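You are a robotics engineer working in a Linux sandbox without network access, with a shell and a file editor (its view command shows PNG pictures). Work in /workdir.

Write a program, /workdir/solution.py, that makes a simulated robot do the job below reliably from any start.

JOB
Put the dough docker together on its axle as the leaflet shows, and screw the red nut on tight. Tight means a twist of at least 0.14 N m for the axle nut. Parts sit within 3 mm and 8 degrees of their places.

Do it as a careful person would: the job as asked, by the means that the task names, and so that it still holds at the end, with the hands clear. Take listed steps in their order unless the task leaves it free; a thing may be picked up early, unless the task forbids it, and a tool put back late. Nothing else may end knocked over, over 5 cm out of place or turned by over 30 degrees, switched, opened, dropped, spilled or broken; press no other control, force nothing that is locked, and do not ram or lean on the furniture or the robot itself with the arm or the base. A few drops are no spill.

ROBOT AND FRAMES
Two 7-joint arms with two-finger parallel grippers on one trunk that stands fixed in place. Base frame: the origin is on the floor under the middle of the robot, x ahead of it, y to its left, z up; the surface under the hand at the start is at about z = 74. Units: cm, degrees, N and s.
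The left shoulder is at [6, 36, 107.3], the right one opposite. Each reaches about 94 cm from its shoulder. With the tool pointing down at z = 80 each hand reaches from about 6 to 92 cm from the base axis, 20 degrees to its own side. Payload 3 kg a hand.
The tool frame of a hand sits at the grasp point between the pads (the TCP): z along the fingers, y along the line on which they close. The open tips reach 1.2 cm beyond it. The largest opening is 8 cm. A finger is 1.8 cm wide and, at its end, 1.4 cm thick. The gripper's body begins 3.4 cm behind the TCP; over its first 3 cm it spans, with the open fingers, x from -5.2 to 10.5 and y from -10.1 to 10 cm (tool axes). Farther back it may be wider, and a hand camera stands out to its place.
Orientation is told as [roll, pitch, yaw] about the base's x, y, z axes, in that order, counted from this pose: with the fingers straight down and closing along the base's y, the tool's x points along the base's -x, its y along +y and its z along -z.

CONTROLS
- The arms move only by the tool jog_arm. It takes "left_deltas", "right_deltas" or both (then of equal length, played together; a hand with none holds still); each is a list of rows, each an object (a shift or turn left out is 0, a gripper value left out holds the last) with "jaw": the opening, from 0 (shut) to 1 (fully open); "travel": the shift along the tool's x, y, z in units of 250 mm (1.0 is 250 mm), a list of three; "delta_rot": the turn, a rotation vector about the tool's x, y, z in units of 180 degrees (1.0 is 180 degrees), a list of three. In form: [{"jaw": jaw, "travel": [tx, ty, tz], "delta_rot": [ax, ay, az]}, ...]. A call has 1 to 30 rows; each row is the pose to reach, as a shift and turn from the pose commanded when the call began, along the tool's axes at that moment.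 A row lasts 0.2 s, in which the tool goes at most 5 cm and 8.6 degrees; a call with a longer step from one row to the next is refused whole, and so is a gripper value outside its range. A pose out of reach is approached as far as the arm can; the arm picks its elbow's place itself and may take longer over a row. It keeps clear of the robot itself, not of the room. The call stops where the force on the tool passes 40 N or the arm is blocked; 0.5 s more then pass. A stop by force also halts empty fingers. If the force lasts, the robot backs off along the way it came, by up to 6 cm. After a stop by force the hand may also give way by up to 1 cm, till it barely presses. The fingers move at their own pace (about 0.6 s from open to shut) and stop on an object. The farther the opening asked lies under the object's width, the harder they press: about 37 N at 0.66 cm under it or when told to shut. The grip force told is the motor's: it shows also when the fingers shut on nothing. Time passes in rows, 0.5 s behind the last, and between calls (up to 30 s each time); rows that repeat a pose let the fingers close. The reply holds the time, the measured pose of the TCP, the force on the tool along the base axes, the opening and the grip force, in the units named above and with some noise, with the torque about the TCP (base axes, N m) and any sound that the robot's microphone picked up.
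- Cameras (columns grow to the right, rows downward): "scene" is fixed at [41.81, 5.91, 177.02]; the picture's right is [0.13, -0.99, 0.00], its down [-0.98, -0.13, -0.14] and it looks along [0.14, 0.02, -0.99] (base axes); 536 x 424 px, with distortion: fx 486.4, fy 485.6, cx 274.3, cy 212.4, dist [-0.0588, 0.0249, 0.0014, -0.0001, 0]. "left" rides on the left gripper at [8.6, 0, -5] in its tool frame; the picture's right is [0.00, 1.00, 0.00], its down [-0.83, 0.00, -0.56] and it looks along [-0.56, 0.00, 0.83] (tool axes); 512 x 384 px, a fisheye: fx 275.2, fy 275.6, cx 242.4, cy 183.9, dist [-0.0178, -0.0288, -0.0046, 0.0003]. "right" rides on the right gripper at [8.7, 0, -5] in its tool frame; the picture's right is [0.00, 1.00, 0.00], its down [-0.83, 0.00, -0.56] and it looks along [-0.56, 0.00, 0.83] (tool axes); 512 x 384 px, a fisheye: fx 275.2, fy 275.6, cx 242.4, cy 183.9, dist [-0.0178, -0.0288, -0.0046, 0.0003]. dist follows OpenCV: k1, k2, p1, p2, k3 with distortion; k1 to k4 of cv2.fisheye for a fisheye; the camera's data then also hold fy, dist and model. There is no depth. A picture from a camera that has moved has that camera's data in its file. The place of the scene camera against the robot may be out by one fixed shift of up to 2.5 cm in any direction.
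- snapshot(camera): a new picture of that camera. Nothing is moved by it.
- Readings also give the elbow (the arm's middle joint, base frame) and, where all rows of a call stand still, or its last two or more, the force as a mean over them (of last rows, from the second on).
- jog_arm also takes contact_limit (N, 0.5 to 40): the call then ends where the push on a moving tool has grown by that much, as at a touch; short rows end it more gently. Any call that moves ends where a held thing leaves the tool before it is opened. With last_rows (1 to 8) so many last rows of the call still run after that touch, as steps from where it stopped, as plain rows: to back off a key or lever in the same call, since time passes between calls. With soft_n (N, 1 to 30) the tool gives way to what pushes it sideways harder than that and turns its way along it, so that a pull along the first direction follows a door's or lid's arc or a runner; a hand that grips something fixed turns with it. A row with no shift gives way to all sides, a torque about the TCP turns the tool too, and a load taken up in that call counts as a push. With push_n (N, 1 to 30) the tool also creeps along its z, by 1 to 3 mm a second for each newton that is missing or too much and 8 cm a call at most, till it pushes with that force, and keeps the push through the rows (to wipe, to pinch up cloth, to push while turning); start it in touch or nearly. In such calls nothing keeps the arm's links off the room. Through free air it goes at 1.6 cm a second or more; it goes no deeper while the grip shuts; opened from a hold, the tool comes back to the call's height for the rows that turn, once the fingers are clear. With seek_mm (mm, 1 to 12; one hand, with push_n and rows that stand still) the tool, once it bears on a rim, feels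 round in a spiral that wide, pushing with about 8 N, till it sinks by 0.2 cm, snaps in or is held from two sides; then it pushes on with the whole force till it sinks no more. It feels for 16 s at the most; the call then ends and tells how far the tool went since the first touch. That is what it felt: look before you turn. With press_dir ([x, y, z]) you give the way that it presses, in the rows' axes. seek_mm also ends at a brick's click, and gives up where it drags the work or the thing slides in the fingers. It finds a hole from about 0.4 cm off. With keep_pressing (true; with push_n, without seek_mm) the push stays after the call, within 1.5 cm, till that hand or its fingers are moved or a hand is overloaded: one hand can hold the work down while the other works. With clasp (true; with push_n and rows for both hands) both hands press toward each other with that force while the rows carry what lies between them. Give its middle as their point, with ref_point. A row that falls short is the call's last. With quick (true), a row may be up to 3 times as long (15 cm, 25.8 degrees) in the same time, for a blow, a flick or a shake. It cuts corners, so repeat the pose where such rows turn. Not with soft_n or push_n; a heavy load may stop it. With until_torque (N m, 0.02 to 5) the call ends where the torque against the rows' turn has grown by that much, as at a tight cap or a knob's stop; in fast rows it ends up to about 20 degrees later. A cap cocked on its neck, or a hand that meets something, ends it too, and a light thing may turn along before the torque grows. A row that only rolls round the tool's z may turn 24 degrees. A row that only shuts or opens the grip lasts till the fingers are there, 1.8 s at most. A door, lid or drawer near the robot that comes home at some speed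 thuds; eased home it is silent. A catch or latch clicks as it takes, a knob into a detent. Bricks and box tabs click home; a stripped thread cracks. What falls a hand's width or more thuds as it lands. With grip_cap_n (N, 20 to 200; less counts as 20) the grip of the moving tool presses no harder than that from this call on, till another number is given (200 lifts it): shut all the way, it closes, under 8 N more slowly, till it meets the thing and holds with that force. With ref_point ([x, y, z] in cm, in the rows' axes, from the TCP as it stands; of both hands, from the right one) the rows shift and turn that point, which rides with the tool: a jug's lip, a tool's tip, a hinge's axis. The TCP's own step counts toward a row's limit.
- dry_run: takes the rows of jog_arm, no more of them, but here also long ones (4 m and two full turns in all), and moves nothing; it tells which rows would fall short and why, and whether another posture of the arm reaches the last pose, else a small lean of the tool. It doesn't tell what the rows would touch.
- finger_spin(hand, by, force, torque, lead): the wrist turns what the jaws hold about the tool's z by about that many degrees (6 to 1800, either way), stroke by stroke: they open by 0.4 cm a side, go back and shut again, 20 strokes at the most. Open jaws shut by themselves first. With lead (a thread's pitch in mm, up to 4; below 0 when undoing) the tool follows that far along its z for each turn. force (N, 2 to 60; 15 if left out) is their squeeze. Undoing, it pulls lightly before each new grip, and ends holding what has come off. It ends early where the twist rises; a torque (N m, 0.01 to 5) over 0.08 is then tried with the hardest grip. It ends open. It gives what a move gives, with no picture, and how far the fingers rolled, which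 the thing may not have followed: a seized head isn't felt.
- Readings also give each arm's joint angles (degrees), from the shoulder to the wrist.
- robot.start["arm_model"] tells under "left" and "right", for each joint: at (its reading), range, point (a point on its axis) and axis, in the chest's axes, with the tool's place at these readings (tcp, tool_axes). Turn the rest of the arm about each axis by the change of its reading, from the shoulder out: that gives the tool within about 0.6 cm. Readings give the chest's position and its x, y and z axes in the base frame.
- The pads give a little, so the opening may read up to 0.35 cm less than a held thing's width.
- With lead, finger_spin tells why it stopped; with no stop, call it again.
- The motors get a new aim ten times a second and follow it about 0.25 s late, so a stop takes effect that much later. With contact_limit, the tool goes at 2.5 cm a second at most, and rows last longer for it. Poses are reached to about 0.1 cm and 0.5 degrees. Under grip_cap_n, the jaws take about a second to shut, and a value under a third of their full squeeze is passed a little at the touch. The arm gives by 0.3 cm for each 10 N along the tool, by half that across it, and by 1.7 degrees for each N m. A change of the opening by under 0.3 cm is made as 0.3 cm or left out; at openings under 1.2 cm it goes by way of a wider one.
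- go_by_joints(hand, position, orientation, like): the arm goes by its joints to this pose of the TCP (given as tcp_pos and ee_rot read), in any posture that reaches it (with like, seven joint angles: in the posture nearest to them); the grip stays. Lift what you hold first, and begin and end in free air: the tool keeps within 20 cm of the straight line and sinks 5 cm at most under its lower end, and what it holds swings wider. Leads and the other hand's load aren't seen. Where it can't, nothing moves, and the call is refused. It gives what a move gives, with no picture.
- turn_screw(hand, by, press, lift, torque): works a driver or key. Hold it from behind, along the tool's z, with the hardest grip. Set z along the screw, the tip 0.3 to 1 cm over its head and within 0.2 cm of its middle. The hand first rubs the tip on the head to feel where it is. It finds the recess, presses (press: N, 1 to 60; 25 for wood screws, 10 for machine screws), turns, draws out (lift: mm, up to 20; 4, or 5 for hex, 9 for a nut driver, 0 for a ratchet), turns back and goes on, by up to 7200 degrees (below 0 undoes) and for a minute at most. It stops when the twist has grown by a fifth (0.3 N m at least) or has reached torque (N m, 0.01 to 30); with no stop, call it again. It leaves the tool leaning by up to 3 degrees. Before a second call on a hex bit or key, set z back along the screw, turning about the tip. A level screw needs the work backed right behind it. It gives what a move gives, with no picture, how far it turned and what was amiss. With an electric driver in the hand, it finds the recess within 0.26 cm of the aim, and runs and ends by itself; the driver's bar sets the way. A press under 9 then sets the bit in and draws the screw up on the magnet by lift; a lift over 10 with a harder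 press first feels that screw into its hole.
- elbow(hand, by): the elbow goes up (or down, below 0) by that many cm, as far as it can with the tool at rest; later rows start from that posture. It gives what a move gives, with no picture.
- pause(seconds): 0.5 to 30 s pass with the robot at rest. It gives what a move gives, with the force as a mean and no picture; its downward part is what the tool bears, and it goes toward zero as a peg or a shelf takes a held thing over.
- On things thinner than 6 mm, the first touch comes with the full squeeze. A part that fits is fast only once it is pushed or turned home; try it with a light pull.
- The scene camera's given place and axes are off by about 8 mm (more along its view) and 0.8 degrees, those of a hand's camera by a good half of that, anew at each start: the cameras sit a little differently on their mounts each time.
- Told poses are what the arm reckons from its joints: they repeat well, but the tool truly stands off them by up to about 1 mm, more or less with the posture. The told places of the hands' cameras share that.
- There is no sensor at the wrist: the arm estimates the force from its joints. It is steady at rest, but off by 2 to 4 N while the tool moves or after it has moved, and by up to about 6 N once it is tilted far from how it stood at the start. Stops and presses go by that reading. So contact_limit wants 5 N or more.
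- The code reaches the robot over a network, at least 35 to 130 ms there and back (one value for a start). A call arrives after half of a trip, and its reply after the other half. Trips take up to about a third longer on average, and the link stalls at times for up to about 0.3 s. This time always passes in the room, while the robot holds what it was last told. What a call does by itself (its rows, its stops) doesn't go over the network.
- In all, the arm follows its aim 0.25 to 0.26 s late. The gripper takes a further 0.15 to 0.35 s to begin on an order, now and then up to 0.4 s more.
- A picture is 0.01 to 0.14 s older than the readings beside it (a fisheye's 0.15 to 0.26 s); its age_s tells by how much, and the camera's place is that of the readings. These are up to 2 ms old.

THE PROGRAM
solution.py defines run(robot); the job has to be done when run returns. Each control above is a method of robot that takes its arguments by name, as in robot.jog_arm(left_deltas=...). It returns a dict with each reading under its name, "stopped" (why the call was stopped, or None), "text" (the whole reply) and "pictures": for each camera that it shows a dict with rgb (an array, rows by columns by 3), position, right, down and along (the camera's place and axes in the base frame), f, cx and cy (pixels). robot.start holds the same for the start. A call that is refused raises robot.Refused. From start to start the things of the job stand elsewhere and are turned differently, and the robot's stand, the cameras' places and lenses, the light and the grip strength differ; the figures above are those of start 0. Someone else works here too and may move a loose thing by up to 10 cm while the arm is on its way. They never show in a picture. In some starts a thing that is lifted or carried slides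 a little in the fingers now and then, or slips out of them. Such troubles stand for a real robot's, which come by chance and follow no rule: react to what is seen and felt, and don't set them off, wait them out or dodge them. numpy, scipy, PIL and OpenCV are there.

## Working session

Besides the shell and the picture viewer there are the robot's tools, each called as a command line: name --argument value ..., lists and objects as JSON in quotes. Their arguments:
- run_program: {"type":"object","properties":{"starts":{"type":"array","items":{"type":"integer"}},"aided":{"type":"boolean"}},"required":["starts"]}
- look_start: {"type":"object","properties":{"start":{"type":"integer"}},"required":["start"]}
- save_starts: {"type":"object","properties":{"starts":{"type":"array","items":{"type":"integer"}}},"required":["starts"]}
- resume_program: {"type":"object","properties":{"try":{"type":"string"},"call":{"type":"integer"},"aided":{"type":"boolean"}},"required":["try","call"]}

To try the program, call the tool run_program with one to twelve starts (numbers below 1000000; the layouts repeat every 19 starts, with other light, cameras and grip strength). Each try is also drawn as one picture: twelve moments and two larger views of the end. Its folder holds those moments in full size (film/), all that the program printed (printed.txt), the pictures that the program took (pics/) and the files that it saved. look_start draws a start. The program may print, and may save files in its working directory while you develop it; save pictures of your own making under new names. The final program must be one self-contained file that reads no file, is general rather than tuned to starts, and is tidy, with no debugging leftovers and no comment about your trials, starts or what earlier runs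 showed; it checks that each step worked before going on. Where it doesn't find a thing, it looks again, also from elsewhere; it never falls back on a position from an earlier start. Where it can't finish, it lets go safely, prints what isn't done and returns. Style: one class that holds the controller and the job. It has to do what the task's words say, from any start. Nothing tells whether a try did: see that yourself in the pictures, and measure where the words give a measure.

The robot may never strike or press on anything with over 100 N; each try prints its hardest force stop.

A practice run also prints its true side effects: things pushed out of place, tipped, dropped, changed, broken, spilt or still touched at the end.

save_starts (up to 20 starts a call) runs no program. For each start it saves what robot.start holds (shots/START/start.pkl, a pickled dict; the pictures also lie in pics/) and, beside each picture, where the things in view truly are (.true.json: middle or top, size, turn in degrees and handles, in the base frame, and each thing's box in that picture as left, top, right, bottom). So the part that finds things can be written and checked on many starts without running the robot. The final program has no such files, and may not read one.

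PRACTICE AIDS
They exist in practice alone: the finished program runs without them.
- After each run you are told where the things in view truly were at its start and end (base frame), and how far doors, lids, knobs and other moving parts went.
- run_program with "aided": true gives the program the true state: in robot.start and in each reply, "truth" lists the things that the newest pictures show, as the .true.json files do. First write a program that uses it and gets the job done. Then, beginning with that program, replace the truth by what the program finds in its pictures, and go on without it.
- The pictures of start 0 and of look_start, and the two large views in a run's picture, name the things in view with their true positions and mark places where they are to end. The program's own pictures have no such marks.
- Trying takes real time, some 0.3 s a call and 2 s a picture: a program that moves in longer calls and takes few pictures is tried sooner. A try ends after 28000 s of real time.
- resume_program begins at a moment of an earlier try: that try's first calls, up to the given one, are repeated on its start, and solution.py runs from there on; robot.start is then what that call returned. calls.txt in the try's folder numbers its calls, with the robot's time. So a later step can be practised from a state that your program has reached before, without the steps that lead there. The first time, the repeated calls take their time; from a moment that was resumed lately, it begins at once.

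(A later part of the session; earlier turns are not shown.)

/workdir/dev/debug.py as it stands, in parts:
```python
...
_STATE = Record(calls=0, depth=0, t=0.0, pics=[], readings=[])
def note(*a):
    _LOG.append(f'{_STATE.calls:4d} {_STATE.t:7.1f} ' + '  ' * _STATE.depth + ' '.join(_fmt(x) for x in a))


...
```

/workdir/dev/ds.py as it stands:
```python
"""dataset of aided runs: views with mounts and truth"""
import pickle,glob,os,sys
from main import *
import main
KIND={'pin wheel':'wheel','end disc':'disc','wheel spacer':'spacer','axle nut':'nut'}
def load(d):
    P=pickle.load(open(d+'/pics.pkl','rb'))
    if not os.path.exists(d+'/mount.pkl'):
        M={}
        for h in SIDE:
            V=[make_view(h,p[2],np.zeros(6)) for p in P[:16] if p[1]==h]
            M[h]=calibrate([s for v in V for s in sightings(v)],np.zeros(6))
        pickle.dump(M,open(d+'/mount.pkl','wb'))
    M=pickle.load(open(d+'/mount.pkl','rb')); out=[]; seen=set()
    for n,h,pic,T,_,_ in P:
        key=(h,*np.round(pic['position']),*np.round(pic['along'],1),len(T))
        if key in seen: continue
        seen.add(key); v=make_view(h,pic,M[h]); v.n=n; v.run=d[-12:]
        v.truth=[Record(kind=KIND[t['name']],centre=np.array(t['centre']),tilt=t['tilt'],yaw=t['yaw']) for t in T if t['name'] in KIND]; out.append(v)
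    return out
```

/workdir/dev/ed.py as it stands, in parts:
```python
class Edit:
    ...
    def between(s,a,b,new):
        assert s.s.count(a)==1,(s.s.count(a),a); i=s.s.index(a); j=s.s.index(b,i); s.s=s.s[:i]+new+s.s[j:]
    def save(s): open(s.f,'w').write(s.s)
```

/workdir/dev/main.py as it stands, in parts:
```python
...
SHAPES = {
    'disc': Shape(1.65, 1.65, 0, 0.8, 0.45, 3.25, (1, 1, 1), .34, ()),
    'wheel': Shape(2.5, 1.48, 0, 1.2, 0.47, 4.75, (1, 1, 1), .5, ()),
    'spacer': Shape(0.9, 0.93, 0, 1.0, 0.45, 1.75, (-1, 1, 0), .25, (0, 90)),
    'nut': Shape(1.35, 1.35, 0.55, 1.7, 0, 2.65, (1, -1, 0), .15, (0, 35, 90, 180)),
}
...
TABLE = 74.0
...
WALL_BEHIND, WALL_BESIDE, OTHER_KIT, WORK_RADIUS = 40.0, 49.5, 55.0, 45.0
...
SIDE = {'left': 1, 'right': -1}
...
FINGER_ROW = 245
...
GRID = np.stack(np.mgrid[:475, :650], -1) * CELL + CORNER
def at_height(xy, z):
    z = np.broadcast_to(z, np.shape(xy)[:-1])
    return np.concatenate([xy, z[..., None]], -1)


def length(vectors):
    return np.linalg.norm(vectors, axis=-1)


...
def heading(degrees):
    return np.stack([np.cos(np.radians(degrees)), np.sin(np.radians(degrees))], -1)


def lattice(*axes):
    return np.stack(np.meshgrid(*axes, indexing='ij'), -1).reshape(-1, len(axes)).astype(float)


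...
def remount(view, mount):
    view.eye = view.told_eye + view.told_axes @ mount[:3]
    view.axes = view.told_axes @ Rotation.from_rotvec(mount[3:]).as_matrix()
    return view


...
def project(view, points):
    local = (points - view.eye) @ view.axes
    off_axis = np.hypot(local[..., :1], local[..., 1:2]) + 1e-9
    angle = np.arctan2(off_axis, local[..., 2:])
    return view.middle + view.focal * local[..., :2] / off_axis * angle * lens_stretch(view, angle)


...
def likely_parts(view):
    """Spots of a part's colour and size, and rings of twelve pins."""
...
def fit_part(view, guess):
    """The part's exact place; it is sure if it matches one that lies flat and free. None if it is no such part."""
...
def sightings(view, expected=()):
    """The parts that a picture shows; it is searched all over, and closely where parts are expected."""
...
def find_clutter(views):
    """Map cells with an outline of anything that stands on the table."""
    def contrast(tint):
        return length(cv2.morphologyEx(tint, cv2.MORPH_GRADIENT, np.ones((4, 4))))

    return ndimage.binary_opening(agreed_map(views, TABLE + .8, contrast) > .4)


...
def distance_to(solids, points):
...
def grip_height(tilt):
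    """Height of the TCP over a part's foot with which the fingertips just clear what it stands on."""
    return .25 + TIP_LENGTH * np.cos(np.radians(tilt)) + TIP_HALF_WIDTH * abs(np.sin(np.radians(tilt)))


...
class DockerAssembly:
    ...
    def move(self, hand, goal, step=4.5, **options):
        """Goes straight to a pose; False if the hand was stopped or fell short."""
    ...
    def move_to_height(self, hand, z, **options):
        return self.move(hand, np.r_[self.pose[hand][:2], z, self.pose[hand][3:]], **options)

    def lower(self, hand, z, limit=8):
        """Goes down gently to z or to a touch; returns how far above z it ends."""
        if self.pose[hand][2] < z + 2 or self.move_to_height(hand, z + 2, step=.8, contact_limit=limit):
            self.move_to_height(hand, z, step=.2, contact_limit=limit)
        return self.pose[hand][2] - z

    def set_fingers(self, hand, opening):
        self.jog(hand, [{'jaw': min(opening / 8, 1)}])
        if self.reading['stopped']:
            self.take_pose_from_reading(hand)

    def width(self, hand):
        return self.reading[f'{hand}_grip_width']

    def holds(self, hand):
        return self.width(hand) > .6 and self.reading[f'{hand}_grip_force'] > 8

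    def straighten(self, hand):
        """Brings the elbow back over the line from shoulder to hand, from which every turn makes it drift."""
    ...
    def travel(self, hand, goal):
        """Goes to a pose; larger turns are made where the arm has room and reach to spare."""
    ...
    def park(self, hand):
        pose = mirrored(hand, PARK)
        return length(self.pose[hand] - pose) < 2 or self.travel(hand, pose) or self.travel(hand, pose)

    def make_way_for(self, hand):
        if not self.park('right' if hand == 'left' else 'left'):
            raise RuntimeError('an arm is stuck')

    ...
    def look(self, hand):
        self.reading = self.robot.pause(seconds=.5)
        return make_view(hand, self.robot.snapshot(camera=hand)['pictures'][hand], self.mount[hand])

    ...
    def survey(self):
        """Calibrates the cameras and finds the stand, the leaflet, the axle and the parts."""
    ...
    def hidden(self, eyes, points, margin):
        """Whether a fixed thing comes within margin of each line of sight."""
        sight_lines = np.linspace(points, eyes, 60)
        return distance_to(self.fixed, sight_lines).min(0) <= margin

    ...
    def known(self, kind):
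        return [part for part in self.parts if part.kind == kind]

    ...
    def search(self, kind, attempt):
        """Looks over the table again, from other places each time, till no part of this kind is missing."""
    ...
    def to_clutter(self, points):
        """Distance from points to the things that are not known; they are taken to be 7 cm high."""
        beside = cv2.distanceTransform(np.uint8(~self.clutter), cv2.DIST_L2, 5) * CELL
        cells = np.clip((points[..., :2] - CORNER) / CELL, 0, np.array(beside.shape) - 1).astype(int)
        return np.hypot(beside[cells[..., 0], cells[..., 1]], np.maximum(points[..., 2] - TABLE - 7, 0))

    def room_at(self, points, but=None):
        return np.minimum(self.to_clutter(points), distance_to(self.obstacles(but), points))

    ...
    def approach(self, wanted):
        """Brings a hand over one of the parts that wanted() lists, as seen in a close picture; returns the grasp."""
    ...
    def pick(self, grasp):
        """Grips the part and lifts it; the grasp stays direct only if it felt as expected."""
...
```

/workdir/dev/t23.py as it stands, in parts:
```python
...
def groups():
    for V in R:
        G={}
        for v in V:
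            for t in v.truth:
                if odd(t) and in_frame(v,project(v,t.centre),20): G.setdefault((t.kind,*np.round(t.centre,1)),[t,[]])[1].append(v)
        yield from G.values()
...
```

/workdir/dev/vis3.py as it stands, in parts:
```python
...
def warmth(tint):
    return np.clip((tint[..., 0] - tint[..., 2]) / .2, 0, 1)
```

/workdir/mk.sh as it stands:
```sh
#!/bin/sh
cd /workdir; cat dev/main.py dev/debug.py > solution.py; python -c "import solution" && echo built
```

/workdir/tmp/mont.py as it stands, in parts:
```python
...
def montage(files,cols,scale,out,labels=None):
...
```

```bash
cd /workdir/dev && export OMP_NUM_THREADS=1 OPENBLAS_NUM_THREADS=1 && cat > t32.py <<'E'
from ds import *
sys.path.insert(0,'/workdir/tmp'); from mont import montage
np.set_printoptions(precision=2,suppress=True,linewidth=200)
ims=[]
for run,ns in (('025_start203',(172,613)),('024_start108',(533,))):
  for v in load('../runs/'+run):
    if v.n in ns:
        tint = np.log((cv2.blur(np.float32(v.rgb), (5, 5)) + 8) / (v.white + 8)); w=tint[...,0]-tint[...,2]
        px=project(v,np.array([57.2,-5.1,74.])).astype(int)
        print(v.white,w[px[1]-20:px[1]+60:4,px[0]+12])
        im=np.ascontiguousarray(v.rgb[...,::-1]); m=im.copy(); m[v.brown]=(255,0,255); ims+=[m]
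montage(ims[:4],3,1,'../tmp/a.png',list(range(len(ims))))
E
python t32.py
```

```text
[101.  93.  84.] [-0.11 -0.08 -0.1  -0.1  -0.11 -0.11 -0.11 -0.12 -0.12 -0.12 -0.11 -0.13 -0.13 -0.07  0.16  0.23  0.19  0.18  0.22  0.27]
[93. 93. 90.] [-0.08 -0.09 -0.06 -0.05 -0.07 -0.09 -0.08 -0.07 -0.09 -0.08 -0.08 -0.09 -0.05  0.21  0.28  0.27  0.25  0.29  0.34  0.34]
[97. 96. 90.] [-0.06 -0.06 -0.05 -0.04 -0.05 -0.04 -0.06 -0.07 -0.06 -0.06 -0.06 -0.06 -0.06 -0.05  0.19  0.31  0.3   0.29  0.34  0.37]
```

View /workdir/tmp/a.png

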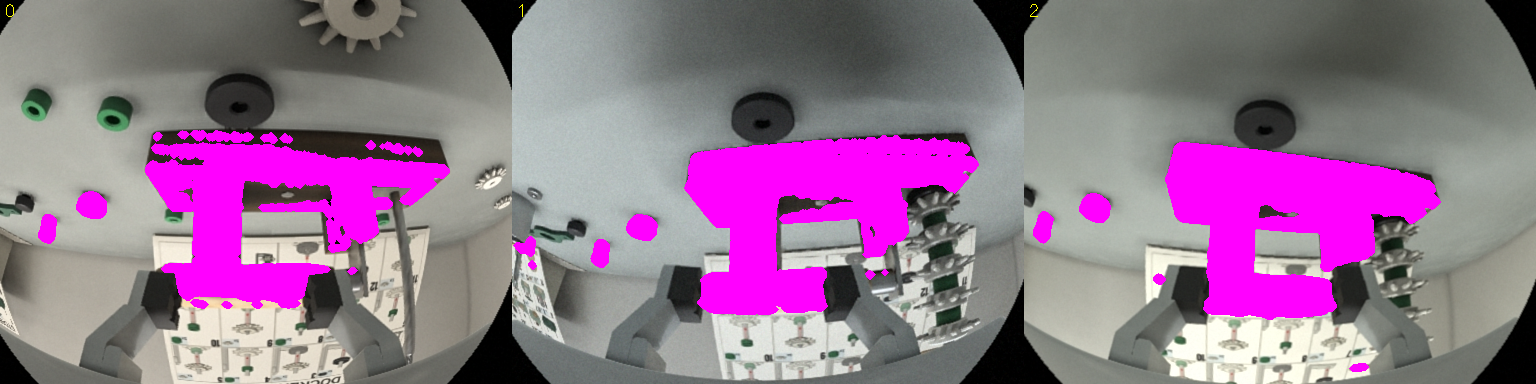

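```bash
cd /workdir && export OMP_NUM_THREADS=1 OPENBLAS_NUM_THREADS=1 && python - <<'E'
import sys; sys.path.insert(0,'dev'); from ed import Edit; e=Edit()
e.between("    told = Record(hand=hand,","def remount",'''    warmth = np.log(cv2.blur(np.float32(picture['rgb']), (5, 5)) + 8) @ [1, 0, -1]
    mostly_table = np.s_[10:FINGER_ROW:8, 100:400:8]
    told = Record(hand=hand, rgb=picture['rgb'], lens=picture['dist'], told_eye=np.array(picture['position']),
                  told_axes=axes, focal=np.array([picture['f'], picture['fy']]),
                  middle=np.array([picture['cx'], picture['cy']]),
                  white=np.median(picture['rgb'][mostly_table], (0, 1)) + 1,
                  brown=ndimage.binary_dilation(warmth > np.percentile(warmth[mostly_table], 30) + .2, iterations=3))
    return remount(told, mount)


''')
e.save()
E
./mk.sh; cd dev; python t31.py | cut -c1-330; time python t25.py | cut -c1-100
```

```text
built
172 [238.8   96.01] (array([57.23, -5.07, 74.  ]), np.float64(0.28525191290837343)) (array([57.23, -5.08, 74.  ]), np.float64(0.26175185760722197), np.float64(0.006180319978623352)) [(array([57.23, -5.08, 74.  ]), np.True_)]
613 [249.11 114.05] (array([57.17, -5.02, 74.  ]), np.float64(0.2520783424691141)) (array([57.18, -5.02, 74.  ]), np.float64(0.24058117218990233), np.float64(0.010771768444108534)) [(array([57.18, -5.02, 74.  ]), np.True_)]
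533 [239.5  118.63] (array([57.32, -5.01, 74.  ]), np.float64(0.24878739709452136)) (array([57.32, -5.02, 74.  ]), np.float64(0.23273152345165424), np.float64(0.008037369881963092)) [(array([57.34, -5.01, 74.  ]), np.True_)]
556 [245.08 100.13] (array([57.22, -5.  , 74.  ]), np.float64(0.24834374662443517)) (array([57.2 , -5.01, 74.  ]), np.float64(0.2542522416255556), np.float64(0.009478679665652823)) [(array([57.2 , -5.01, 74.  ]), np.True_)]
578 [225.78 238.99] (array([54.63, -4.63, 74.  ]), np.float64(0.21673431459581677)) (array([55.67, -3.64, 74.  ]), np.float64(0.35699060753375617), np.float64(-0.16242298337288355)) [(array([51.99, -0.33, 74.  ]), np.True_)]
disc close 31 sure 31 misfit [0.14 0.2  0.29] size [-0.01  0.01  0.03] contrast of sure [0. 0. 0. 0.
disc far 271 sure 256 misfit [0.09 0.19 0.66] size [-0.2   0.01  0.15] contrast of sure [0. 0. 0. 0.
disc empty 175 sure 0 misfit [0.16 0.53 0.7 ] size [-0.4  -0.22  0.29] contrast of sure  
disc kit 123 sure 1 misfit [0.12 0.37 0.68] size [-0.39 -0.13  0.18] contrast of sure [0. 0. 0. 0.] 
wheel close 74 sure 73 misfit [0.22 0.28 0.68] size [-0.02  0.    0.06] contrast of sure [0. 0. 0. 0
wheel far 565 sure 530 misfit [0.16 0.28 0.7 ] size [-0.09  0.    0.17] contrast of sure [0. 0. 0. 0
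wheel empty 200 sure 4 misfit [0.21 0.48 0.7 ] size [-0.4  -0.12  0.27] contrast of sure [0. 0. 0. 0
spacer close 58 sure 58 misfit [0.1  0.13 0.2 ] size [-0.01  0.01  0.02] contrast of sure [0. 0. 0. 
spacer far 464 sure 457 misfit [0.06 0.12 0.44] size [-0.25 -0.    0.02] contrast of sure [0. 0. 0. 
spacer empty 3 sure 0 misfit [0.46 0.65 0.66] size [-0.35  0.02  0.12] contrast of sure  
nut close 11 sure 11 misfit [0.08 0.1  0.12] size [-0.01 -0.    0.01] contrast of sure [0. 0. 0. 0.]
nut far 179 sure 178 misfit [0.04 0.07 0.35] size [-0.36 -0.01  0.02] contrast of sure [0. 0. 0. 0.]
nut empty 54 sure 0 misfit [0.28 0.6  0.69] size [-0.36  0.01  0.28] contrast of sure  
real	2m12.692s
user	4m1.810s
sys	0m0.995s
```

```bash
cd /workdir/dev && export OMP_NUM_THREADS=1 OPENBLAS_NUM_THREADS=1 && cat > t33.py <<'E'
from ds import *
from multiprocessing import Pool
np.set_printoptions(precision=2,suppress=True,linewidth=200)
def job(d):
    cv2.setNumThreads(1); out=[]
    L=[l for l in open(d+'/log.txt') if ' axle {' in l][0]
    import re
    A=np.array(re.search(r"array\(\[ *([-\d.]+) *, *([-\d.]+)",L).groups(),float)
    M=[np.array(m.split(','),float) for m in re.findall(r"array\(\[([^\]]+)\]",L.split('mount')[1])]
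    if not os.path.exists(d+'/mount.pkl'): return []
    for v in load(d):
        if v.hand!='right': continue
        for g in likely_parts(v):
            if g.kind in('disc','wheel','spacer','nut') and g.foot[1]<A[1]-33 and not any(length(t.centre[:2]-g.foot[:2])<2 for t in v.truth):
                p=fit_part(v,g)
                if p and p.misfit<SHAPES[g.kind].misfit+.05 and -.1<p.oversize<.1: out.append((d[-8:],v.n,g.kind,int(p.sure),(g.foot[:2]-A).round(1),round(p.misfit,2),round(p.oversize,2),round(length(g.foot-v.eye))))
    return out
if __name__=='__main__':
    for o in Pool(2).imap(job,sorted(glob.glob('../runs/02[345]*'))):
        for x in o: print(*x)
E
time python t33.py
```

```text
start114 515 disc 0 [  7.5 -37.9] 0.39 -0.08 53
start120 46 disc 0 [  7.1 -36.9] 0.27 -0.1 35
start112 40 disc 0 [  7.  -36.8] 0.38 -0.08 33
_start96 49 disc 0 [  7.1 -36.7] 0.32 -0.09 34
_start96 181 disc 0 [  7.2 -37.1] 0.35 -0.1 38
_start96 353 disc 0 [  7.2 -37.1] 0.36 -0.09 32
_start96 478 disc 0 [  7.2 -37.1] 0.35 -0.09 32
_start96 608 disc 0 [  7.2 -37.1] 0.37 -0.09 32
_start96 747 disc 0 [  7.2 -36.7] 0.31 -0.08 24
real	1m29.052s
user	2m41.708s
sys	0m4.856s
```

```bash
cd /workdir && export OMP_NUM_THREADS=1 OPENBLAS_NUM_THREADS=1 && python - <<'E'
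import sys; sys.path.insert(0,'dev'); from ed import Edit; e=Edit()
e.between("        floor = at_height(GRID, TABLE)\n","    def recalibrate",'''        for view in views:
            self.update_parts(view, sightings(view))
        floor = at_height(GRID, TABLE)
        self.clutter = find_clutter(views) & (distance_to(blocks, floor) > 8) & (distance_to(leaflet, floor) > 3)
        self.unclutter()

''')
e.between("    def update_parts(self","        kept = []",'''    def believable(self, part):
        """Doubtful sightings count only for a kind that has gone astray; dark clutter can pass for a disc."""
        in_the_open = self.to_clutter(part.foot) > 1.5
        return (length(part.foot[:2] - self.stack.middle) < WORK_RADIUS
                and not self.hidden(part.view.eye, part.foot + [0, 0, .8], 0 if part.sure else .4)
                and (part.sure or part.kind == self.astray) and (in_the_open or part.sure and part.kind != 'disc'))

    def update_parts(self, view, seen):
        """Enters what a picture shows in the map, and strikes out parts that are plainly gone."""
        seen = [part for part in seen if self.believable(part)]
''')
e.rep("""            if new.sure:
                self.clutter &= length(GRID - new.foot[:2]) > SHAPES[new.kind].radius + 2
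        self.parts = kept + seen
""","""        self.parts = kept + seen
        self.unclutter()

    def unclutter(self):
        for part in self.parts:
            self.clutter &= length(GRID - part.foot[:2]) > part.sure * (SHAPES[part.kind].radius + 2)
""")
e.save()
E
cat > dev/x4.py <<'E'


# ======== wheel grip experiment ========
import random, itertools
class Gripper(DockerAssembly):
    def wheel_truth(self, hand):
        self.look(hand); tcp = self.pose[hand][:3]
        T = [t for t in _STATE.readings[-1][4].get('truth') or [] if t['name'] == 'pin wheel']
        return min(T, key=lambda t: length(np.array(t['centre']) - tcp), default=None)
    def run(self):
        rnd = random.Random(str(self.robot.start['left_tcp_pos']) + str(self.robot.start['pictures']['left']['rgb'][:2, 200:204]))
        self.survey()
        self.make_way_for('right'); xy = self.stack.middle + [7, -37]
        for yaw, tilt, z, off in [(0, 0, 83.5, 0), (90, 0, 83.5, 0), (180, 15, 83.5, 0), (30, -20, 84, 0), (60, 0, 83.5, 6), (0, 0, 88, 3)]:
            if self.travel('right', np.r_[xy + [0, off], z, yaw, tilt]):
                p = fit_part(self.look('right'), Record(kind='disc', foot=np.r_[xy, 74], spin=0))
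                note('CRANK', p and (p.misfit, p.oversize, p.sure))
        self.park('right')
        grasp = self.approach(lambda: [p for p in self.known('wheel') if p.foot[1] > 8])
        hand = grasp.hand; self.pick(grasp)
        spots = self.stack.middle + lattice(np.arange(-24, 0, 2), np.arange(-6, 22, 2))
        spot = spots[np.argmax(self.room_at(at_height(spots, TABLE)) - abs(length(spots - self.shoulder[hand][:2]) - 52) / 3)]
        base = np.degrees(np.arctan2(*(spot - self.shoulder[hand][:2])[::-1])) - SIDE[hand] * 150
        self.travel(hand, np.r_[spot, 83, base, 0]); self.lower(hand, 75.45); self.set_fingers(hand, 6.25)
        trials = list(itertools.product([0, 15, 30, 40], [0, .45, .65, .9, 1.25, 1.75], [0, 7.5, 15], [0, -.15])); rnd.shuffle(trials)
        where = spot
        for tilt, off, phase, dz in trials[:45]:
            self.set_fingers(hand, 6.25)
            self.move_to_height(hand, 82); self.move(hand, np.r_[where, 82, base, tilt]); self.straighten(hand)
            t = self.wheel_truth(hand)
            if t is None or t['tilt'] % 180 > 3 and t['tilt'] < 177: note('LOST', t); break
            c = np.array(t['centre'][:2]); yaw = t['yaw'] % 30 + phase; yaw += 30 * round((base - yaw) / 30)
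            if self.room_at(np.r_[c, 74]) < 5: note('CROWDED'); break
            pose = np.r_[c + (off + .25 * np.sin(np.radians(tilt))) * heading(yaw), TABLE + grip_height(tilt) + dz, yaw, tilt]
            self.move(hand, pose + [0, 0, 2, 0, 0]); short = self.lower(hand, pose[2]); self.set_fingers(hand, 0); w = self.width(hand)
            self.move_to_height(hand, pose[2] + 4); held = self.holds(hand); u = self.wheel_truth(hand)
            d = np.array(u['centre']) - [*c, 74.6 + 4 * held] if u else np.full(3, 99)
            note('TRIAL', tilt, off, phase, dz, f'{short:.2f} {w:.2f} {int(held)} {d[:2] @ heading(yaw):.1f} {d[2]:.1f}', u and min(u['tilt'], 180 - u['tilt']))
            where = np.array(u['centre'][:2]) if u else c
            if held:
                self.move(hand, np.r_[spot + pose[:2] - c, pose[2] + 4, yaw, tilt]); where = spot
                self.lower(hand, pose[2])
DockerAssembly = Gripper
E
cat dev/main.py dev/debug.py dev/x4.py > solution.py && python -c "import solution"
```

```text
(no output)
```

run_program --starts '[209,211,212,213,215,218,219,223]' --aided true

```text
start 209: the program ran to its end; ended at 1003 s after 833 calls; force stops 0; side effects: dd wheel2 is still touched; picture: runs/026_start209/film.png
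truly, at the start (base frame, cm): end disc middle [69.5, 10.7, 74.4], turned -173.0 degrees; pin wheel middle [51.6, -20.1, 74.6], turned -120.0 degrees; wheel spacer middle [56.2, 12.1, 74.5], turned 8.0 degrees; pin wheel middle [49.7, 29.7, 74.6], turned -41.0 degrees; wheel spacer middle [57.5, 8.5, 74.5], turned 13.0 degrees; pin wheel middle [49.8, 11.4, 74.6], turned 67.0 degrees; wheel spacer middle [54.3, -7.0, 74.5], turned -157.0 degrees; pin wheel middle [61.1, 17.9, 74.6], turned 85.0 degrees; wheel spacer middle [74.3, -6.7, 74.5], turned -58.0 degrees; pin wheel middle [73.1, 2.0, 74.6], turned 48.0 degrees; end disc middle [72.9, 30.1, 74.4], turned -106.0 degrees; axle nut middle [53.2, -11.2, 74.9], turned -172.0 degrees; docker frame middle [63.3, -6.3, 82.8], turned -90.0 degrees; stone spring middle [55.3, -36.5, 74.8], turned -90.0 degrees; crank washer middle [62.3, -36.5, 74.2], turned -90.0 degrees; crank nut middle [70.3, -36.0, 74.9], turned -90.0 degrees
truly, at the end (base frame, cm): end disc middle [69.5, 10.7, 74.4], turned -173.0 degrees; pin wheel middle [51.6, -20.1, 74.6], turned -120.0 degrees; wheel spacer middle [56.2, 12.1, 74.5], turned 8.0 degrees; pin wheel middle [49.7, 29.7, 74.6], turned -41.0 degrees; wheel spacer middle [57.5, 8.5, 74.5], turned 13.0 degrees; pin wheel middle [39.4, 3.1, 74.7], turned -111.0 degrees; wheel spacer middle [54.3, -7.0, 74.5], turned -157.0 degrees; pin wheel middle [61.1, 17.9, 74.6], turned 85.0 degrees; wheel spacer middle [74.3, -6.7, 74.5], turned -58.0 degrees; pin wheel middle [73.1, 2.0, 74.6], turned 48.0 degrees; end disc middle [72.9, 30.1, 74.4], turned -106.0 degrees; axle nut middle [53.2, -11.2, 74.9], turned -172.0 degrees; docker frame middle [63.3, -6.3, 82.8], turned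 -90.0 degrees; stone spring middle [55.3, -36.5, 74.8], turned -90.0 degrees; stone casing middle [63.8, -43.5, 76.6], turned -90.0 degrees; bed stone middle [55.3, -43.5, 74.8], turned -90.0 degrees

start 211: the program ran to its end; ended at 1097 s after 854 calls; force stops 0; side effects: none; picture: runs/026_start211/film.png
truly, at the start (base frame, cm): end disc middle [54.0, 2.4, 74.4], turned -73.0 degrees; pin wheel middle [42.5, 18.9, 74.6], turned -43.0 degrees; wheel spacer middle [52.8, -24.8, 74.5], turned -173.0 degrees; pin wheel middle [49.3, -8.6, 74.6], turned -133.0 degrees; wheel spacer middle [59.4, -2.6, 74.5], turned 132.0 degrees; pin wheel middle [77.8, 2.0, 74.6], turned -173.0 degrees; wheel spacer middle [55.6, -20.6, 74.5], turned -126.0 degrees; pin wheel middle [71.7, 37.5, 74.6], turned 47.0 degrees; wheel spacer middle [84.7, -14.2, 74.5], turned -47.0 degrees; pin wheel middle [68.4, 17.4, 74.6], turned 14.0 degrees; end disc middle [84.2, 13.6, 74.4], turned 128.0 degrees; axle nut middle [56.8, -11.1, 74.9], turned -178.0 degrees; stone spring middle [60.3, -31.5, 74.8], turned -90.0 degrees; docker frame middle [68.3, -1.3, 82.8], turned -90.0 degrees; crank washer middle [67.3, -31.5, 74.2], turned -90.0 degrees; stone casing middle [68.8, -38.5, 76.6], turned -90.0 degrees
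truly, at the end (base frame, cm): end disc middle [54.0, 2.4, 74.4], turned -73.0 degrees; pin wheel middle [42.5, 18.9, 74.6], turned -43.0 degrees; wheel spacer middle [52.8, -24.8, 74.5], turned -173.0 degrees; pin wheel middle [49.3, -8.6, 74.6], turned -133.0 degrees; wheel spacer middle [59.4, -2.6, 74.5], turned 132.0 degrees; pin wheel middle [77.8, 2.0, 74.6], turned -173.0 degrees; wheel spacer middle [55.6, -20.6, 74.5], turned -126.0 degrees; pin wheel middle [71.7, 37.5, 74.6], turned 47.0 degrees; wheel spacer middle [84.7, -14.2, 74.5], turned -47.0 degrees; pin wheel middle [58.3, 25.9, 74.6], turned -123.0 degrees; end disc middle [84.2, 13.6, 74.4], turned 128.0 degrees; axle nut middle [56.8, -11.1, 74.9], turned -178.0 degrees; docker frame middle [68.3, -1.3, 82.8], turned -90.0 degrees; stone spring middle [60.3, -31.5, 74.8], turned -90.0 degrees; bed stone middle [60.3, -38.5, 74.8], turned -90.0 degrees; stone casing middle [68.8, -38.5, 76.6], turned -90.0 degrees

start 212: the program ran to its end; ended at 1051 s after 841 calls; force stops 0; side effects: dd wheel2 is still touched; picture: runs/026_start212/film.png
truly, at the start (base frame, cm): end disc middle [43.2, -20.8, 74.4], turned -57.0 degrees; pin wheel middle [49.9, -4.2, 74.6], turned -146.0 degrees; wheel spacer middle [53.9, -24.1, 74.5], turned -134.0 degrees; pin wheel middle [76.7, 0.8, 74.6], turned 164.0 degrees; wheel spacer middle [68.9, -17.8, 74.5], turned 135.0 degrees; pin wheel middle [64.6, 23.7, 74.6], turned 52.0 degrees; wheel spacer middle [55.1, 12.6, 74.5], turned -52.0 degrees; pin wheel middle [54.5, 21.1, 74.6], turned 13.0 degrees; wheel spacer middle [71.4, -23.0, 74.5], turned 13.0 degrees; pin wheel middle [71.7, 14.5, 74.6], turned -155.0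 degrees; end disc middle [79.4, 19.1, 74.4], turned -156.0 degrees; axle nut middle [53.5, 5.6, 74.9], turned 173.0 degrees; docker frame middle [63.3, -6.4, 82.8], turned -90.0 degrees; stone spring middle [55.3, -36.5, 74.8], turned -90.0 degrees; bed stone middle [55.3, -43.5, 74.8], turned -90.0 degrees; crank washer middle [62.3, -36.5, 74.2], turned -90.0 degrees
truly, at the end (base frame, cm): end disc middle [43.2, -20.8, 74.4], turned -57.0 degrees; pin wheel middle [49.9, -4.2, 74.6], turned -146.0 degrees; wheel spacer middle [53.9, -24.1, 74.5], turned -134.0 degrees; pin wheel middle [76.7, 0.8, 74.6], turned 164.0 degrees; wheel spacer middle [68.9, -17.8, 74.5], turned 135.0 degrees; pin wheel middle [39.1, 13.0, 74.7], turned 43.0 degrees; wheel spacer middle [55.1, 12.6, 74.5], turned -52.0 degrees; pin wheel middle [54.5, 21.1, 74.6], turned 13.0 degrees; wheel spacer middle [71.4, -23.0, 74.5], turned 13.0 degrees; pin wheel middle [71.7, 14.5, 74.6], turned -155.0 degrees; end disc middle [79.4, 19.1, 74.4], turned -156.0 degrees; axle nut middle [53.5, 5.6, 74.9], turned 173.0 degrees; docker frame middle [63.3, -6.4, 82.8], turned -90.0 degrees; stone spring middle [55.3, -36.5, 74.8], turned -90.0 degrees; stone casing middle [63.8, -43.5, 76.6], turned -90.0 degrees; bed stone middle [55.3, -43.5, 74.8], turned -90.0 degrees

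start 213: the program ran to its end; ended at 879 s after 693 calls; force stops 0; side effects: none; picture: runs/026_start213/film.png
truly, at the start (base frame, cm): end disc middle [53.6, 2.0, 74.4], turned -28.0 degrees; pin wheel middle [51.7, -5.4, 74.6], turned 164.0 degrees; wheel spacer middle [73.8, -12.3, 74.5], turned -132.0 degrees; pin wheel middle [73.9, 3.0, 74.6], turned 45.0 degrees; wheel spacer middle [55.0, -29.8, 74.5], turned -91.0 degrees; pin wheel middle [60.7, 11.2, 74.6], turned -47.0 degrees; wheel spacer middle [41.6, -14.9, 74.5], turned 164.0 degrees; pin wheel middle [47.0, 7.6, 74.6], turned -9.0 degrees; wheel spacer middle [80.1, 5.7, 74.5], turned 171.0 degrees; pin wheel middle [80.5, 25.2, 74.6], turned -159.0 degrees; end disc middle [58.2, 22.1, 74.4], turned 134.0 degrees; axle nut middle [48.0, -29.0, 74.9], turned -49.0 degrees; docker frame middle [63.3, -6.3, 82.8], turned -90.0 degrees; stone spring middle [55.3, -36.5, 74.8], turned -90.0 degrees; crank washer middle [62.3, -36.5, 74.2], turned -90.0 degrees; crank nut middle [70.3, -36.0, 74.9], turned -90.0 degrees
truly, at the end (base frame, cm): end disc middle [53.6, 2.0, 74.4], turned -28.0 degrees; pin wheel middle [51.7, -5.4, 74.6], turned 164.0 degrees; wheel spacer middle [73.8, -12.3, 74.5], turned -132.0 degrees; pin wheel middle [73.9, 3.0, 74.6], turned 45.0 degrees; wheel spacer middle [55.0, -29.8, 74.5], turned -91.0 degrees; pin wheel middle [41.2, -9.5, 74.6], turned -3.0 degrees; wheel spacer middle [41.6, -14.9, 74.5], turned 164.0 degrees; pin wheel middle [47.0, 7.6, 74.6], turned -9.0 degrees; wheel spacer middle [80.1, 5.7, 74.5], turned 171.0 degrees; pin wheel middle [80.5, 25.2, 74.6], turned -159.0 degrees; end disc middle [58.2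, 22.1, 74.4], turned 134.0 degrees; axle nut middle [48.0, -29.0, 74.9], turned -49.0 degrees; docker frame middle [63.3, -6.3, 82.8], turned -90.0 degrees; stone spring middle [55.3, -36.5, 74.8], turned -90.0 degrees; crank washer middle [62.3, -36.5, 74.2], turned -90.0 degrees; bed stone middle [55.3, -43.5, 74.8], turned -90.0 degrees

start 215: the program ran to its end; ended at 1109 s after 845 calls; force stops 0; side effects: dd wheel4 is still touched; picture: runs/026_start215/film.png
truly, at the start (base frame, cm): end disc middle [53.5, 0.3, 74.4], turned 87.0 degrees; pin wheel middle [66.6, 14.8, 74.6], turned -22.0 degrees; wheel spacer middle [42.1, -2.7, 74.5], turned 123.0 degrees; pin wheel middle [57.6, 9.5, 74.6], turned -105.0 degrees; wheel spacer middle [47.9, -0.4, 74.5], turned -89.0 degrees; pin wheel middle [46.8, 18.9, 74.6], turned -109.0 degrees; wheel spacer middle [54.3, -14.3, 74.5], turned 96.0 degrees; pin wheel middle [75.4, -6.3, 74.6], turned -113.0 degrees; wheel spacer middle [69.8, 5.7, 74.5], turned 147.0 degrees; pin wheel middle [71.4, 28.4, 74.6], turned -2.0 degrees; end disc middle [74.3, 10.8, 74.4], turned 111.0 degrees; axle nut middle [70.4, -15.9, 74.9], turned 17.0 degrees; docker frame middle [63.3, -6.3, 82.8], turned -90.0 degrees; stone spring middle [55.3, -36.5, 74.8], turned -90.0 degrees
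truly, at the end (base frame, cm): end disc middle [53.5, 0.3, 74.4], turned 87.0 degrees; pin wheel middle [66.6, 14.8, 74.6], turned -22.0 degrees; wheel spacer middle [42.1, -2.7, 74.5], turned 123.0 degrees; pin wheel middle [57.6, 9.5, 74.6], turned -105.0 degrees; wheel spacer middle [47.9, -0.4, 74.5], turned -89.0 degrees; pin wheel middle [46.8, 18.9, 74.6], turned -109.0 degrees; wheel spacer middle [54.3, -14.3, 74.5], turned 96.0 degrees; pin wheel middle [75.4, -6.3, 74.6], turned -113.0 degrees; wheel spacer middle [69.8, 5.7, 74.5], turned 147.0 degrees; pin wheel middle [57.3, 21.1, 74.6], turned 179.0 degrees; end disc middle [74.3, 10.8, 74.4], turned 111.0 degrees; axle nut middle [70.4, -15.9, 74.9], turned 17.0 degrees; docker frame middle [63.3, -6.3, 82.8], turned -90.0 degrees; stone spring middle [55.3, -36.5, 74.8], turned -90.0 degrees; stone casing middle [63.8, -43.5, 76.6], turned -90.0 degrees; bed stone middle [55.3, -43.5, 74.8], turned -90.0 degrees

start 218: the program ran to its end; ended at 1050 s after 858 calls; force stops 0; side effects: none; picture: runs/026_start218/film.png
truly, at the start (base frame, cm): end disc middle [70.3, -7.1, 74.4], turned 51.0 degrees; pin wheel middle [62.7, 38.0, 74.6], turned -120.0 degrees; wheel spacer middle [54.1, 8.1, 74.5], turned -166.0 degrees; pin wheel middle [44.9, 11.0, 74.6], turned -62.0 degrees; wheel spacer middle [61.1, -9.4, 74.5], turned -112.0 degrees; pin wheel middle [73.3, 30.1, 74.6], turned 144.0 degrees; wheel spacer middle [72.0, 1.8, 74.5], turned 73.0 degrees; pin wheel middle [61.9, 20.2, 74.6], turned 16.0 degrees; wheel spacer middle [69.6, 21.0, 74.5], turned 124.0 degrees; pin wheel middle [68.9, -16.8, 74.6], turned 81.0 degrees; end disc middle [44.8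, 22.3, 74.4], turned -125.0 degrees; axle nut middle [70.7, 14.7, 74.9], turned -24.0 degrees; docker frame middle [63.3, 3.7, 82.8], turned -90.0 degrees; stone spring middle [55.3, -26.5, 74.8], turned -90.0 degrees; bed stone middle [55.3, -33.5, 74.8], turned -90.0 degrees; stone casing middle [63.8, -33.5, 76.6], turned -90.0 degrees
truly, at the end (base frame, cm): end disc middle [70.3, -7.1, 74.4], turned 51.0 degrees; pin wheel middle [62.7, 38.0, 74.6], turned -120.0 degrees; wheel spacer middle [54.1, 8.1, 74.5], turned -166.0 degrees; pin wheel middle [44.9, 11.0, 74.6], turned -62.0 degrees; wheel spacer middle [61.1, -9.4, 74.5], turned -112.0 degrees; pin wheel middle [53.2, 29.0, 74.6], turned 30.0 degrees; wheel spacer middle [72.0, 1.8, 74.5], turned 73.0 degrees; pin wheel middle [61.9, 20.2, 74.6], turned 16.0 degrees; wheel spacer middle [69.6, 21.0, 74.5], turned 124.0 degrees; pin wheel middle [68.9, -16.8, 74.6], turned 81.0 degrees; end disc middle [44.8, 22.3, 74.4], turned -125.0 degrees; axle nut middle [70.7, 14.7, 74.9], turned -24.0 degrees; docker frame middle [63.3, 3.7, 82.8], turned -90.0 degrees; stone casing middle [63.8, -33.5, 76.6], turned -90.0 degrees; bed stone middle [55.3, -33.5, 74.8], turned -90.0 degrees; cork pad middle [55.3, -41.5, 74.4], turned -90.0 degrees

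start 219: the program ran to its end; ended at 1111 s after 846 calls; force stops 1, the hardest at 40 N; side effects: dd wheel2 is still touched; picture: runs/026_start219/film.png
truly, at the start (base frame, cm): end disc middle [58.6, -0.9, 74.4], turned -172.0 degrees; pin wheel middle [76.1, 20.0, 74.6], turned -112.0 degrees; wheel spacer middle [49.9, 6.8, 74.5], turned 165.0 degrees; pin wheel middle [49.6, -0.8, 74.6], turned 19.0 degrees; wheel spacer middle [62.5, -21.8, 74.5], turned 127.0 degrees; pin wheel middle [62.8, 19.3, 74.6], turned 78.0 degrees; wheel spacer middle [74.8, -17.8, 74.5], turned 44.0 degrees; pin wheel middle [74.1, 33.5, 74.6], turned 163.0 degrees; wheel spacer middle [69.6, -17.2, 74.5], turned -38.0 degrees; pin wheel middle [90.0, 35.0, 74.6], turned 58.0 degrees; end disc middle [80.6, -2.4, 74.4], turned -24.0 degrees; axle nut middle [56.0, -8.4, 74.9], turned 52.0 degrees; stone spring middle [60.3, -31.5, 74.8], turned -90.0 degrees; docker frame middle [68.3, -1.3, 82.8], turned -90.0 degrees; bed stone middle [60.3, -38.5, 74.8], turned -90.0 degrees
truly, at the end (base frame, cm): end disc middle [58.6, -0.9, 74.4], turned -172.0 degrees; pin wheel middle [76.1, 20.0, 74.6], turned -112.0 degrees; wheel spacer middle [49.9, 6.8, 74.5], turned 165.0 degrees; pin wheel middle [49.6, -0.8, 74.6], turned 19.0 degrees; wheel spacer middle [62.5, -21.8, 74.5], turned 127.0 degrees; pin wheel middle [54.3, 26.1, 74.6], turned -19.0 degrees; wheel spacer middle [74.8, -17.8, 74.5], turned 44.0 degrees; pin wheel middle [74.1, 33.5, 74.6], turned 163.0 degrees; wheel spacer middle [69.6, -17.2, 74.5], turned -38.0 degrees; pin wheel middle [90.0, 35.0, 74.6], turned 58.0 degrees; end disc middle [80.6, -2.4, 74.4], turned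 -24.0 degrees; axle nut middle [56.0, -8.4, 74.9], turned 52.0 degrees; docker frame middle [68.3, -1.3, 82.8], turned -90.0 degrees; stone spring middle [60.3, -31.5, 74.8], turned -90.0 degrees; bed stone middle [60.3, -38.5, 74.8], turned -90.0 degrees; stone casing middle [68.8, -38.5, 76.6], turned -90.0 degrees

start 223: the program ran to its end; ended at 1056 s after 839 calls; force stops 0; side effects: dd wheel1 is still touched; picture: runs/026_start223/film.png
truly, at the start (base frame, cm): end disc middle [53.4, -11.1, 74.4], turned 125.0 degrees; pin wheel middle [59.7, 4.4, 74.6], turned -133.0 degrees; wheel spacer middle [69.5, -13.9, 74.5], turned 69.0 degrees; pin wheel middle [50.0, 20.0, 74.6], turned -21.0 degrees; wheel spacer middle [64.9, -23.7, 74.5], turned 11.0 degrees; pin wheel middle [80.4, -17.1, 74.6], turned -28.0 degrees; wheel spacer middle [77.7, -8.4, 74.5], turned 134.0 degrees; pin wheel middle [49.1, 7.5, 74.6], turned -130.0 degrees; wheel spacer middle [67.3, -18.8, 74.5], turned 110.0 degrees; pin wheel middle [83.9, -6.8, 74.6], turned 164.0 degrees; end disc middle [83.2, 30.4, 74.4], turned 140.0 degrees; axle nut middle [76.2, 10.5, 74.9], turned 3.0 degrees; stone spring middle [60.3, -31.5, 74.8], turned -90.0 degrees; bed stone middle [60.3, -38.5, 74.8], turned -90.0 degrees; crank washer middle [67.3, -31.5, 74.2], turned -90.0 degrees; stone casing middle [68.8, -38.5, 76.6], turned -90.0 degrees
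truly, at the end (base frame, cm): end disc middle [53.4, -11.1, 74.4], turned 125.0 degrees; pin wheel middle [59.7, 4.4, 74.6], turned -133.0 degrees; wheel spacer middle [69.5, -13.9, 74.5], turned 69.0 degrees; pin wheel middle [58.3, 26.0, 74.6], turned -13.0 degrees; wheel spacer middle [64.9, -23.7, 74.5], turned 11.0 degrees; pin wheel middle [80.4, -17.1, 74.6], turned -28.0 degrees; wheel spacer middle [77.7, -8.4, 74.5], turned 134.0 degrees; pin wheel middle [49.1, 7.5, 74.6], turned -130.0 degrees; wheel spacer middle [67.3, -18.8, 74.5], turned 110.0 degrees; pin wheel middle [83.9, -6.8, 74.6], turned 164.0 degrees; end disc middle [83.2, 30.4, 74.4], turned 140.0 degrees; axle nut middle [76.2, 10.5, 74.9], turned 3.0 degrees; docker frame middle [68.3, -1.4, 82.8], turned -90.0 degrees; stone spring middle [60.3, -31.5, 74.8], turned -90.0 degrees; bed stone middle [60.3, -38.5, 74.8], turned -90.0 degrees; stone casing middle [68.8, -38.5, 76.6], turned -90.0 degrees
```

```bash
cd /workdir; grep -h CRANK runs/026*/log.txt | awk '{$1="";$2="";$3="";print}' | tr '\n' ';'; echo; grep -c TRIAL runs/026*/log.txt; grep -h -E "LOST|CROWDED|Error" runs/026*/log.txt | cut -c1-150; python - <<'E'
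import glob,numpy as np,collections
T=collections.defaultdict(list)
for f in glob.glob('/workdir/runs/026*/log.txt'):
    for l in open(f):
        if 'TRIAL' in l:
            w=l.split()[3:]; t,o,p,dz,short,wd,held,dx,dzz=map(float,w[:9]); tl=float(w[9]) if w[9]!='None' else 99
            T[t,o,p].append(('L' if dz else '')+(f'{wd:.1f}/{tl:.0f}' if held else f'X{dx:.0f}'))
for t in (0,15,30,40):
    for o in (0,.45,.65,.9,1.25,1.75):
        print(t,o,*[f'| {p}: '+' '.join(sorted(T[t,o,p])).ljust(42) for p in (0,7.5,15)])
E
```

```text
   [0.16 -0.09 False];   [0.20 -0.09 False];   [0.27 -0.13 False];   [0.29 -0.07 False];   [0.16 -0.11 False];   [0.14 -0.12 False];   [0.19 -0.10 False];   [0.26 -0.09 False];   [0.28 -0.12 False];   [0.30 -0.07 False];   [0.21 -0.11 False];   [0.18 -0.12 False];   [0.17 -0.10 False];   [0.22 -0.10 False];   [0.24 -0.12 False];   [0.29 -0.07 False];   [0.16 -0.11 False];   [0.14 -0.12 False];   [0.20 -0.09 False];   [0.26 -0.09 False];   [0.29 -0.12 False];   [0.32 -0.07 False];   [0.19 -0.11 False];   [0.18 -0.11 False];   [0.33 -0.01 True];   [0.29 -0.09 False];   [0.30 -0.12 False];   [0.30 -0.07 False];   [0.23 -0.10 False];   [0.30 -0.04 True];   [0.16 -0.10 False];   [0.21 -0.10 False];   [0.31 -0.12 False];   [0.30 -0.07 False];   [0.16 -0.11 False];   [0.14 -0.12 False];   [0.17 -0.09 False];   [0.21 -0.09 False];   [0.30 -0.12 False];   [0.28 -0.07 False];   [0.18 -0.11 False];   [0.17 -0.11 False];   [0.20 -0.09 False];   [0.27 -0.09 False];   [0.32 -0.12 False];   [0.33 -0.07 False];   [0.23 -0.10 False];   [0.20 -0.11 False];
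runs/026_start209/log.txt:45
runs/026_start211/log.txt:45
runs/026_start212/log.txt:45
runs/026_start213/log.txt:33
runs/026_start215/log.txt:45
runs/026_start218/log.txt:45
runs/026_start219/log.txt:45
runs/026_start223/log.txt:45
 693   878.6 CROWDED
0 0 | 0: L4.8/1 L4.9/0 L4.9/1                       | 7.5: 4.8/0 4.8/0 4.8/0 4.8/0 4.8/1 L4.8/0 L4.8/0 L4.8/0 L4.8/1 L4.8/1 | 15: 4.7/0 4.7/0 4.7/1 L4.7/1 L4.7/1 L4.7/1 L4.8/0
0 0.45 | 0: L4.8/1 L4.8/1 L4.8/1 L4.9/0                | 7.5: 4.8/0 L4.8/0 L4.8/0 L4.8/1                 | 15: 4.7/0 4.7/0 4.7/0 L4.7/0 L4.7/1 L4.7/1    
0 0.65 | 0: 4.8/1 L4.8/0 L4.9/0 L4.9/1                 | 7.5: 4.6/1 L4.6/1 L4.7/0                        | 15: 4.6/0 4.6/0 4.6/0 4.7/1 L4.7/0 L4.7/1 L4.7/1 L4.7/1 L4.7/1
0 0.9 | 0: 4.2/0 4.8/0 4.8/0 4.8/1 4.8/1 L4.8/1 L4.9/0 | 7.5: 4.6/0 4.6/1                                | 15: 4.6/0 4.6/0 4.6/0 L4.6/1 L4.7/1 L4.7/1 L4.7/1
0 1.25 | 0: 4.2/0 4.2/0 4.2/0 4.3/1 L4.2/0 L4.2/1 L4.3/0 L4.3/0 L4.3/1 L4.3/1 | 7.5: 4.2/0 4.6/1                                | 15: 4.6/0 4.6/1 4.6/1 4.6/1 4.7/0 L4.6/0 L4.6/1 L4.7/0 L4.7/1
0 1.75 | 0: 4.2/1 L4.2/0 L4.2/1                        | 7.5: LX-5                                       | 15: 3.5/1 3.5/1 L3.5/0 L3.5/0 X-2             
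15 0 | 0: 4.8/1 4.8/1 4.8/1 4.8/1 L4.8/0 L4.8/0 L4.8/1 | 7.5: 4.8/1 4.8/1                                | 15: 4.7/1 L4.7/0 L4.7/0 L4.7/1 L4.7/1         
15 0.45 | 0: 4.8/0 4.8/0 4.8/1 L4.8/1 L4.8/1            | 7.5: 4.7/2 4.7/3 L4.8/0 L4.8/1                  | 15: 4.6/3 L4.7/0 L4.7/1                       
15 0.65 | 0: 4.8/1 4.8/1 L4.8/0                         | 7.5: 4.6/3 4.6/4 4.7/1 4.8/0 L4.7/3 L4.8/0 L4.8/1 L4.8/1 | 15: 4.6/0 4.6/1 4.6/1 4.6/1 4.7/1 L4.7/0 L4.7/0 L4.7/1
15 0.9 | 0: 4.8/0 L4.8/0 L4.8/0 L4.8/0 L4.8/0 LX-0     | 7.5: 3.5/1 L4.7/0 L4.7/1 X-2                    | 15: 4.7/1 4.7/1 L4.6/0 L4.6/1 L4.7/0 L4.7/1   
15 1.25 | 0: 4.1/4 4.2/0 4.2/0 L4.2/0 L4.2/0 L4.2/0 L4.8/3 | 7.5: L4.6/0 L4.6/0 X-2                          | 15: 4.1/5 4.6/0 4.7/1 4.7/1 L4.6/1 L4.6/1     
15 1.75 | 0: 4.2/0 4.2/0 L4.2/0 L4.2/1 X-2              | 7.5: L4.2/0 L4.2/0 X-1                          | 15: 3.5/0 L3.5/0 LX-2 X-1                     
30 0 | 0: 4.8/1 L4.8/1 L4.8/1 L4.8/1 X0              | 7.5: 4.7/0                                      | 15: 3.8/6 L3.8/8 L4.7/1 L4.7/1                
30 0.45 | 0: L4.8/0 L4.8/0 L4.8/1                       | 7.5: 3.9/13 4.6/1 L4.6/0 L4.7/6                 | 15: 4.7/1 4.7/1 L4.6/0 L4.7/0                 
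30 0.65 | 0: 3.7/4 4.2/1 4.8/0 L4.8/1 L4.8/1 L4.8/2 LX-1 | 7.5: 3.7/14 4.2/1 L4.6/0 L4.6/0 LX0 X0          | 15: 4.6/1 4.6/1 4.7/0 L4.7/0                  
30 0.9 | 0: 4.2/0 4.2/1 L4.0/9 X0                      | 7.5: 4.2/0 4.2/0 L3.4/3 L4.2/0 L4.7/0 LX-1 LX-2 X0 | 15: 4.6/0 4.6/0 4.6/1 L4.6/1 X0               
30 1.25 | 0: 4.2/1 L4.2/0 L4.2/0 L4.2/0 L4.2/1          | 7.5: L4.2/0 L4.2/1 X-2 X-3 X0                   | 15: 3.5/0 LX-2                                
30 1.75 | 0: 2.5/0 L1.3/15 LX-1 LX-2 X-1                | 7.5: 3.5/0 L3.5/1 L3.5/1 X-1 X-2                | 15: L3.5/0 L3.5/1 X0                          
40 0 | 0: L4.8/0 L4.8/1 X0                           | 7.5: 4.8/0 L4.8/1 L4.8/1 LX0 X0 X0              | 15: 2.8/0 LX0                                 
40 0.45 | 0: 3.7/25 L4.8/0 L4.8/1                       | 7.5: 3.8/5 L4.7/0 LX0 LX0 X0                    | 15: 4.6/0 4.6/0 4.7/0 L4.6/1 L4.7/0 L4.7/0 L4.7/0 X0
40 0.65 | 0: 2.8/1 3.6/10 3.6/17 L3.7/24 L4.8/0 LX0 LX0 | 7.5: 4.2/1 LX0 LX0 LX0 X0                       | 15: L4.6/1 LX0 X0                             
40 0.9 | 0: 4.2/0 4.3/0                                | 7.5: 3.7/10 4.2/1 L4.2/1 L4.2/1 LX0 X0          | 15: LX0 X-2 X-2 X0 X0                         
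40 1.25 | 0: 4.2/1 L4.2/0 L4.2/0 LX0 X0 X0              | 7.5: 3.4/0 LX-2 LX0 X0                          | 15: 3.2/8 LX-1 LX-2 LX0 LX0 X0 X0             
40 1.75 | 0: LX-2 LX-2 X0                               | 7.5: L3.5/0 X-1 X-1 X0                          | 15: L3.5/0 LX0 X0 X0                          
```

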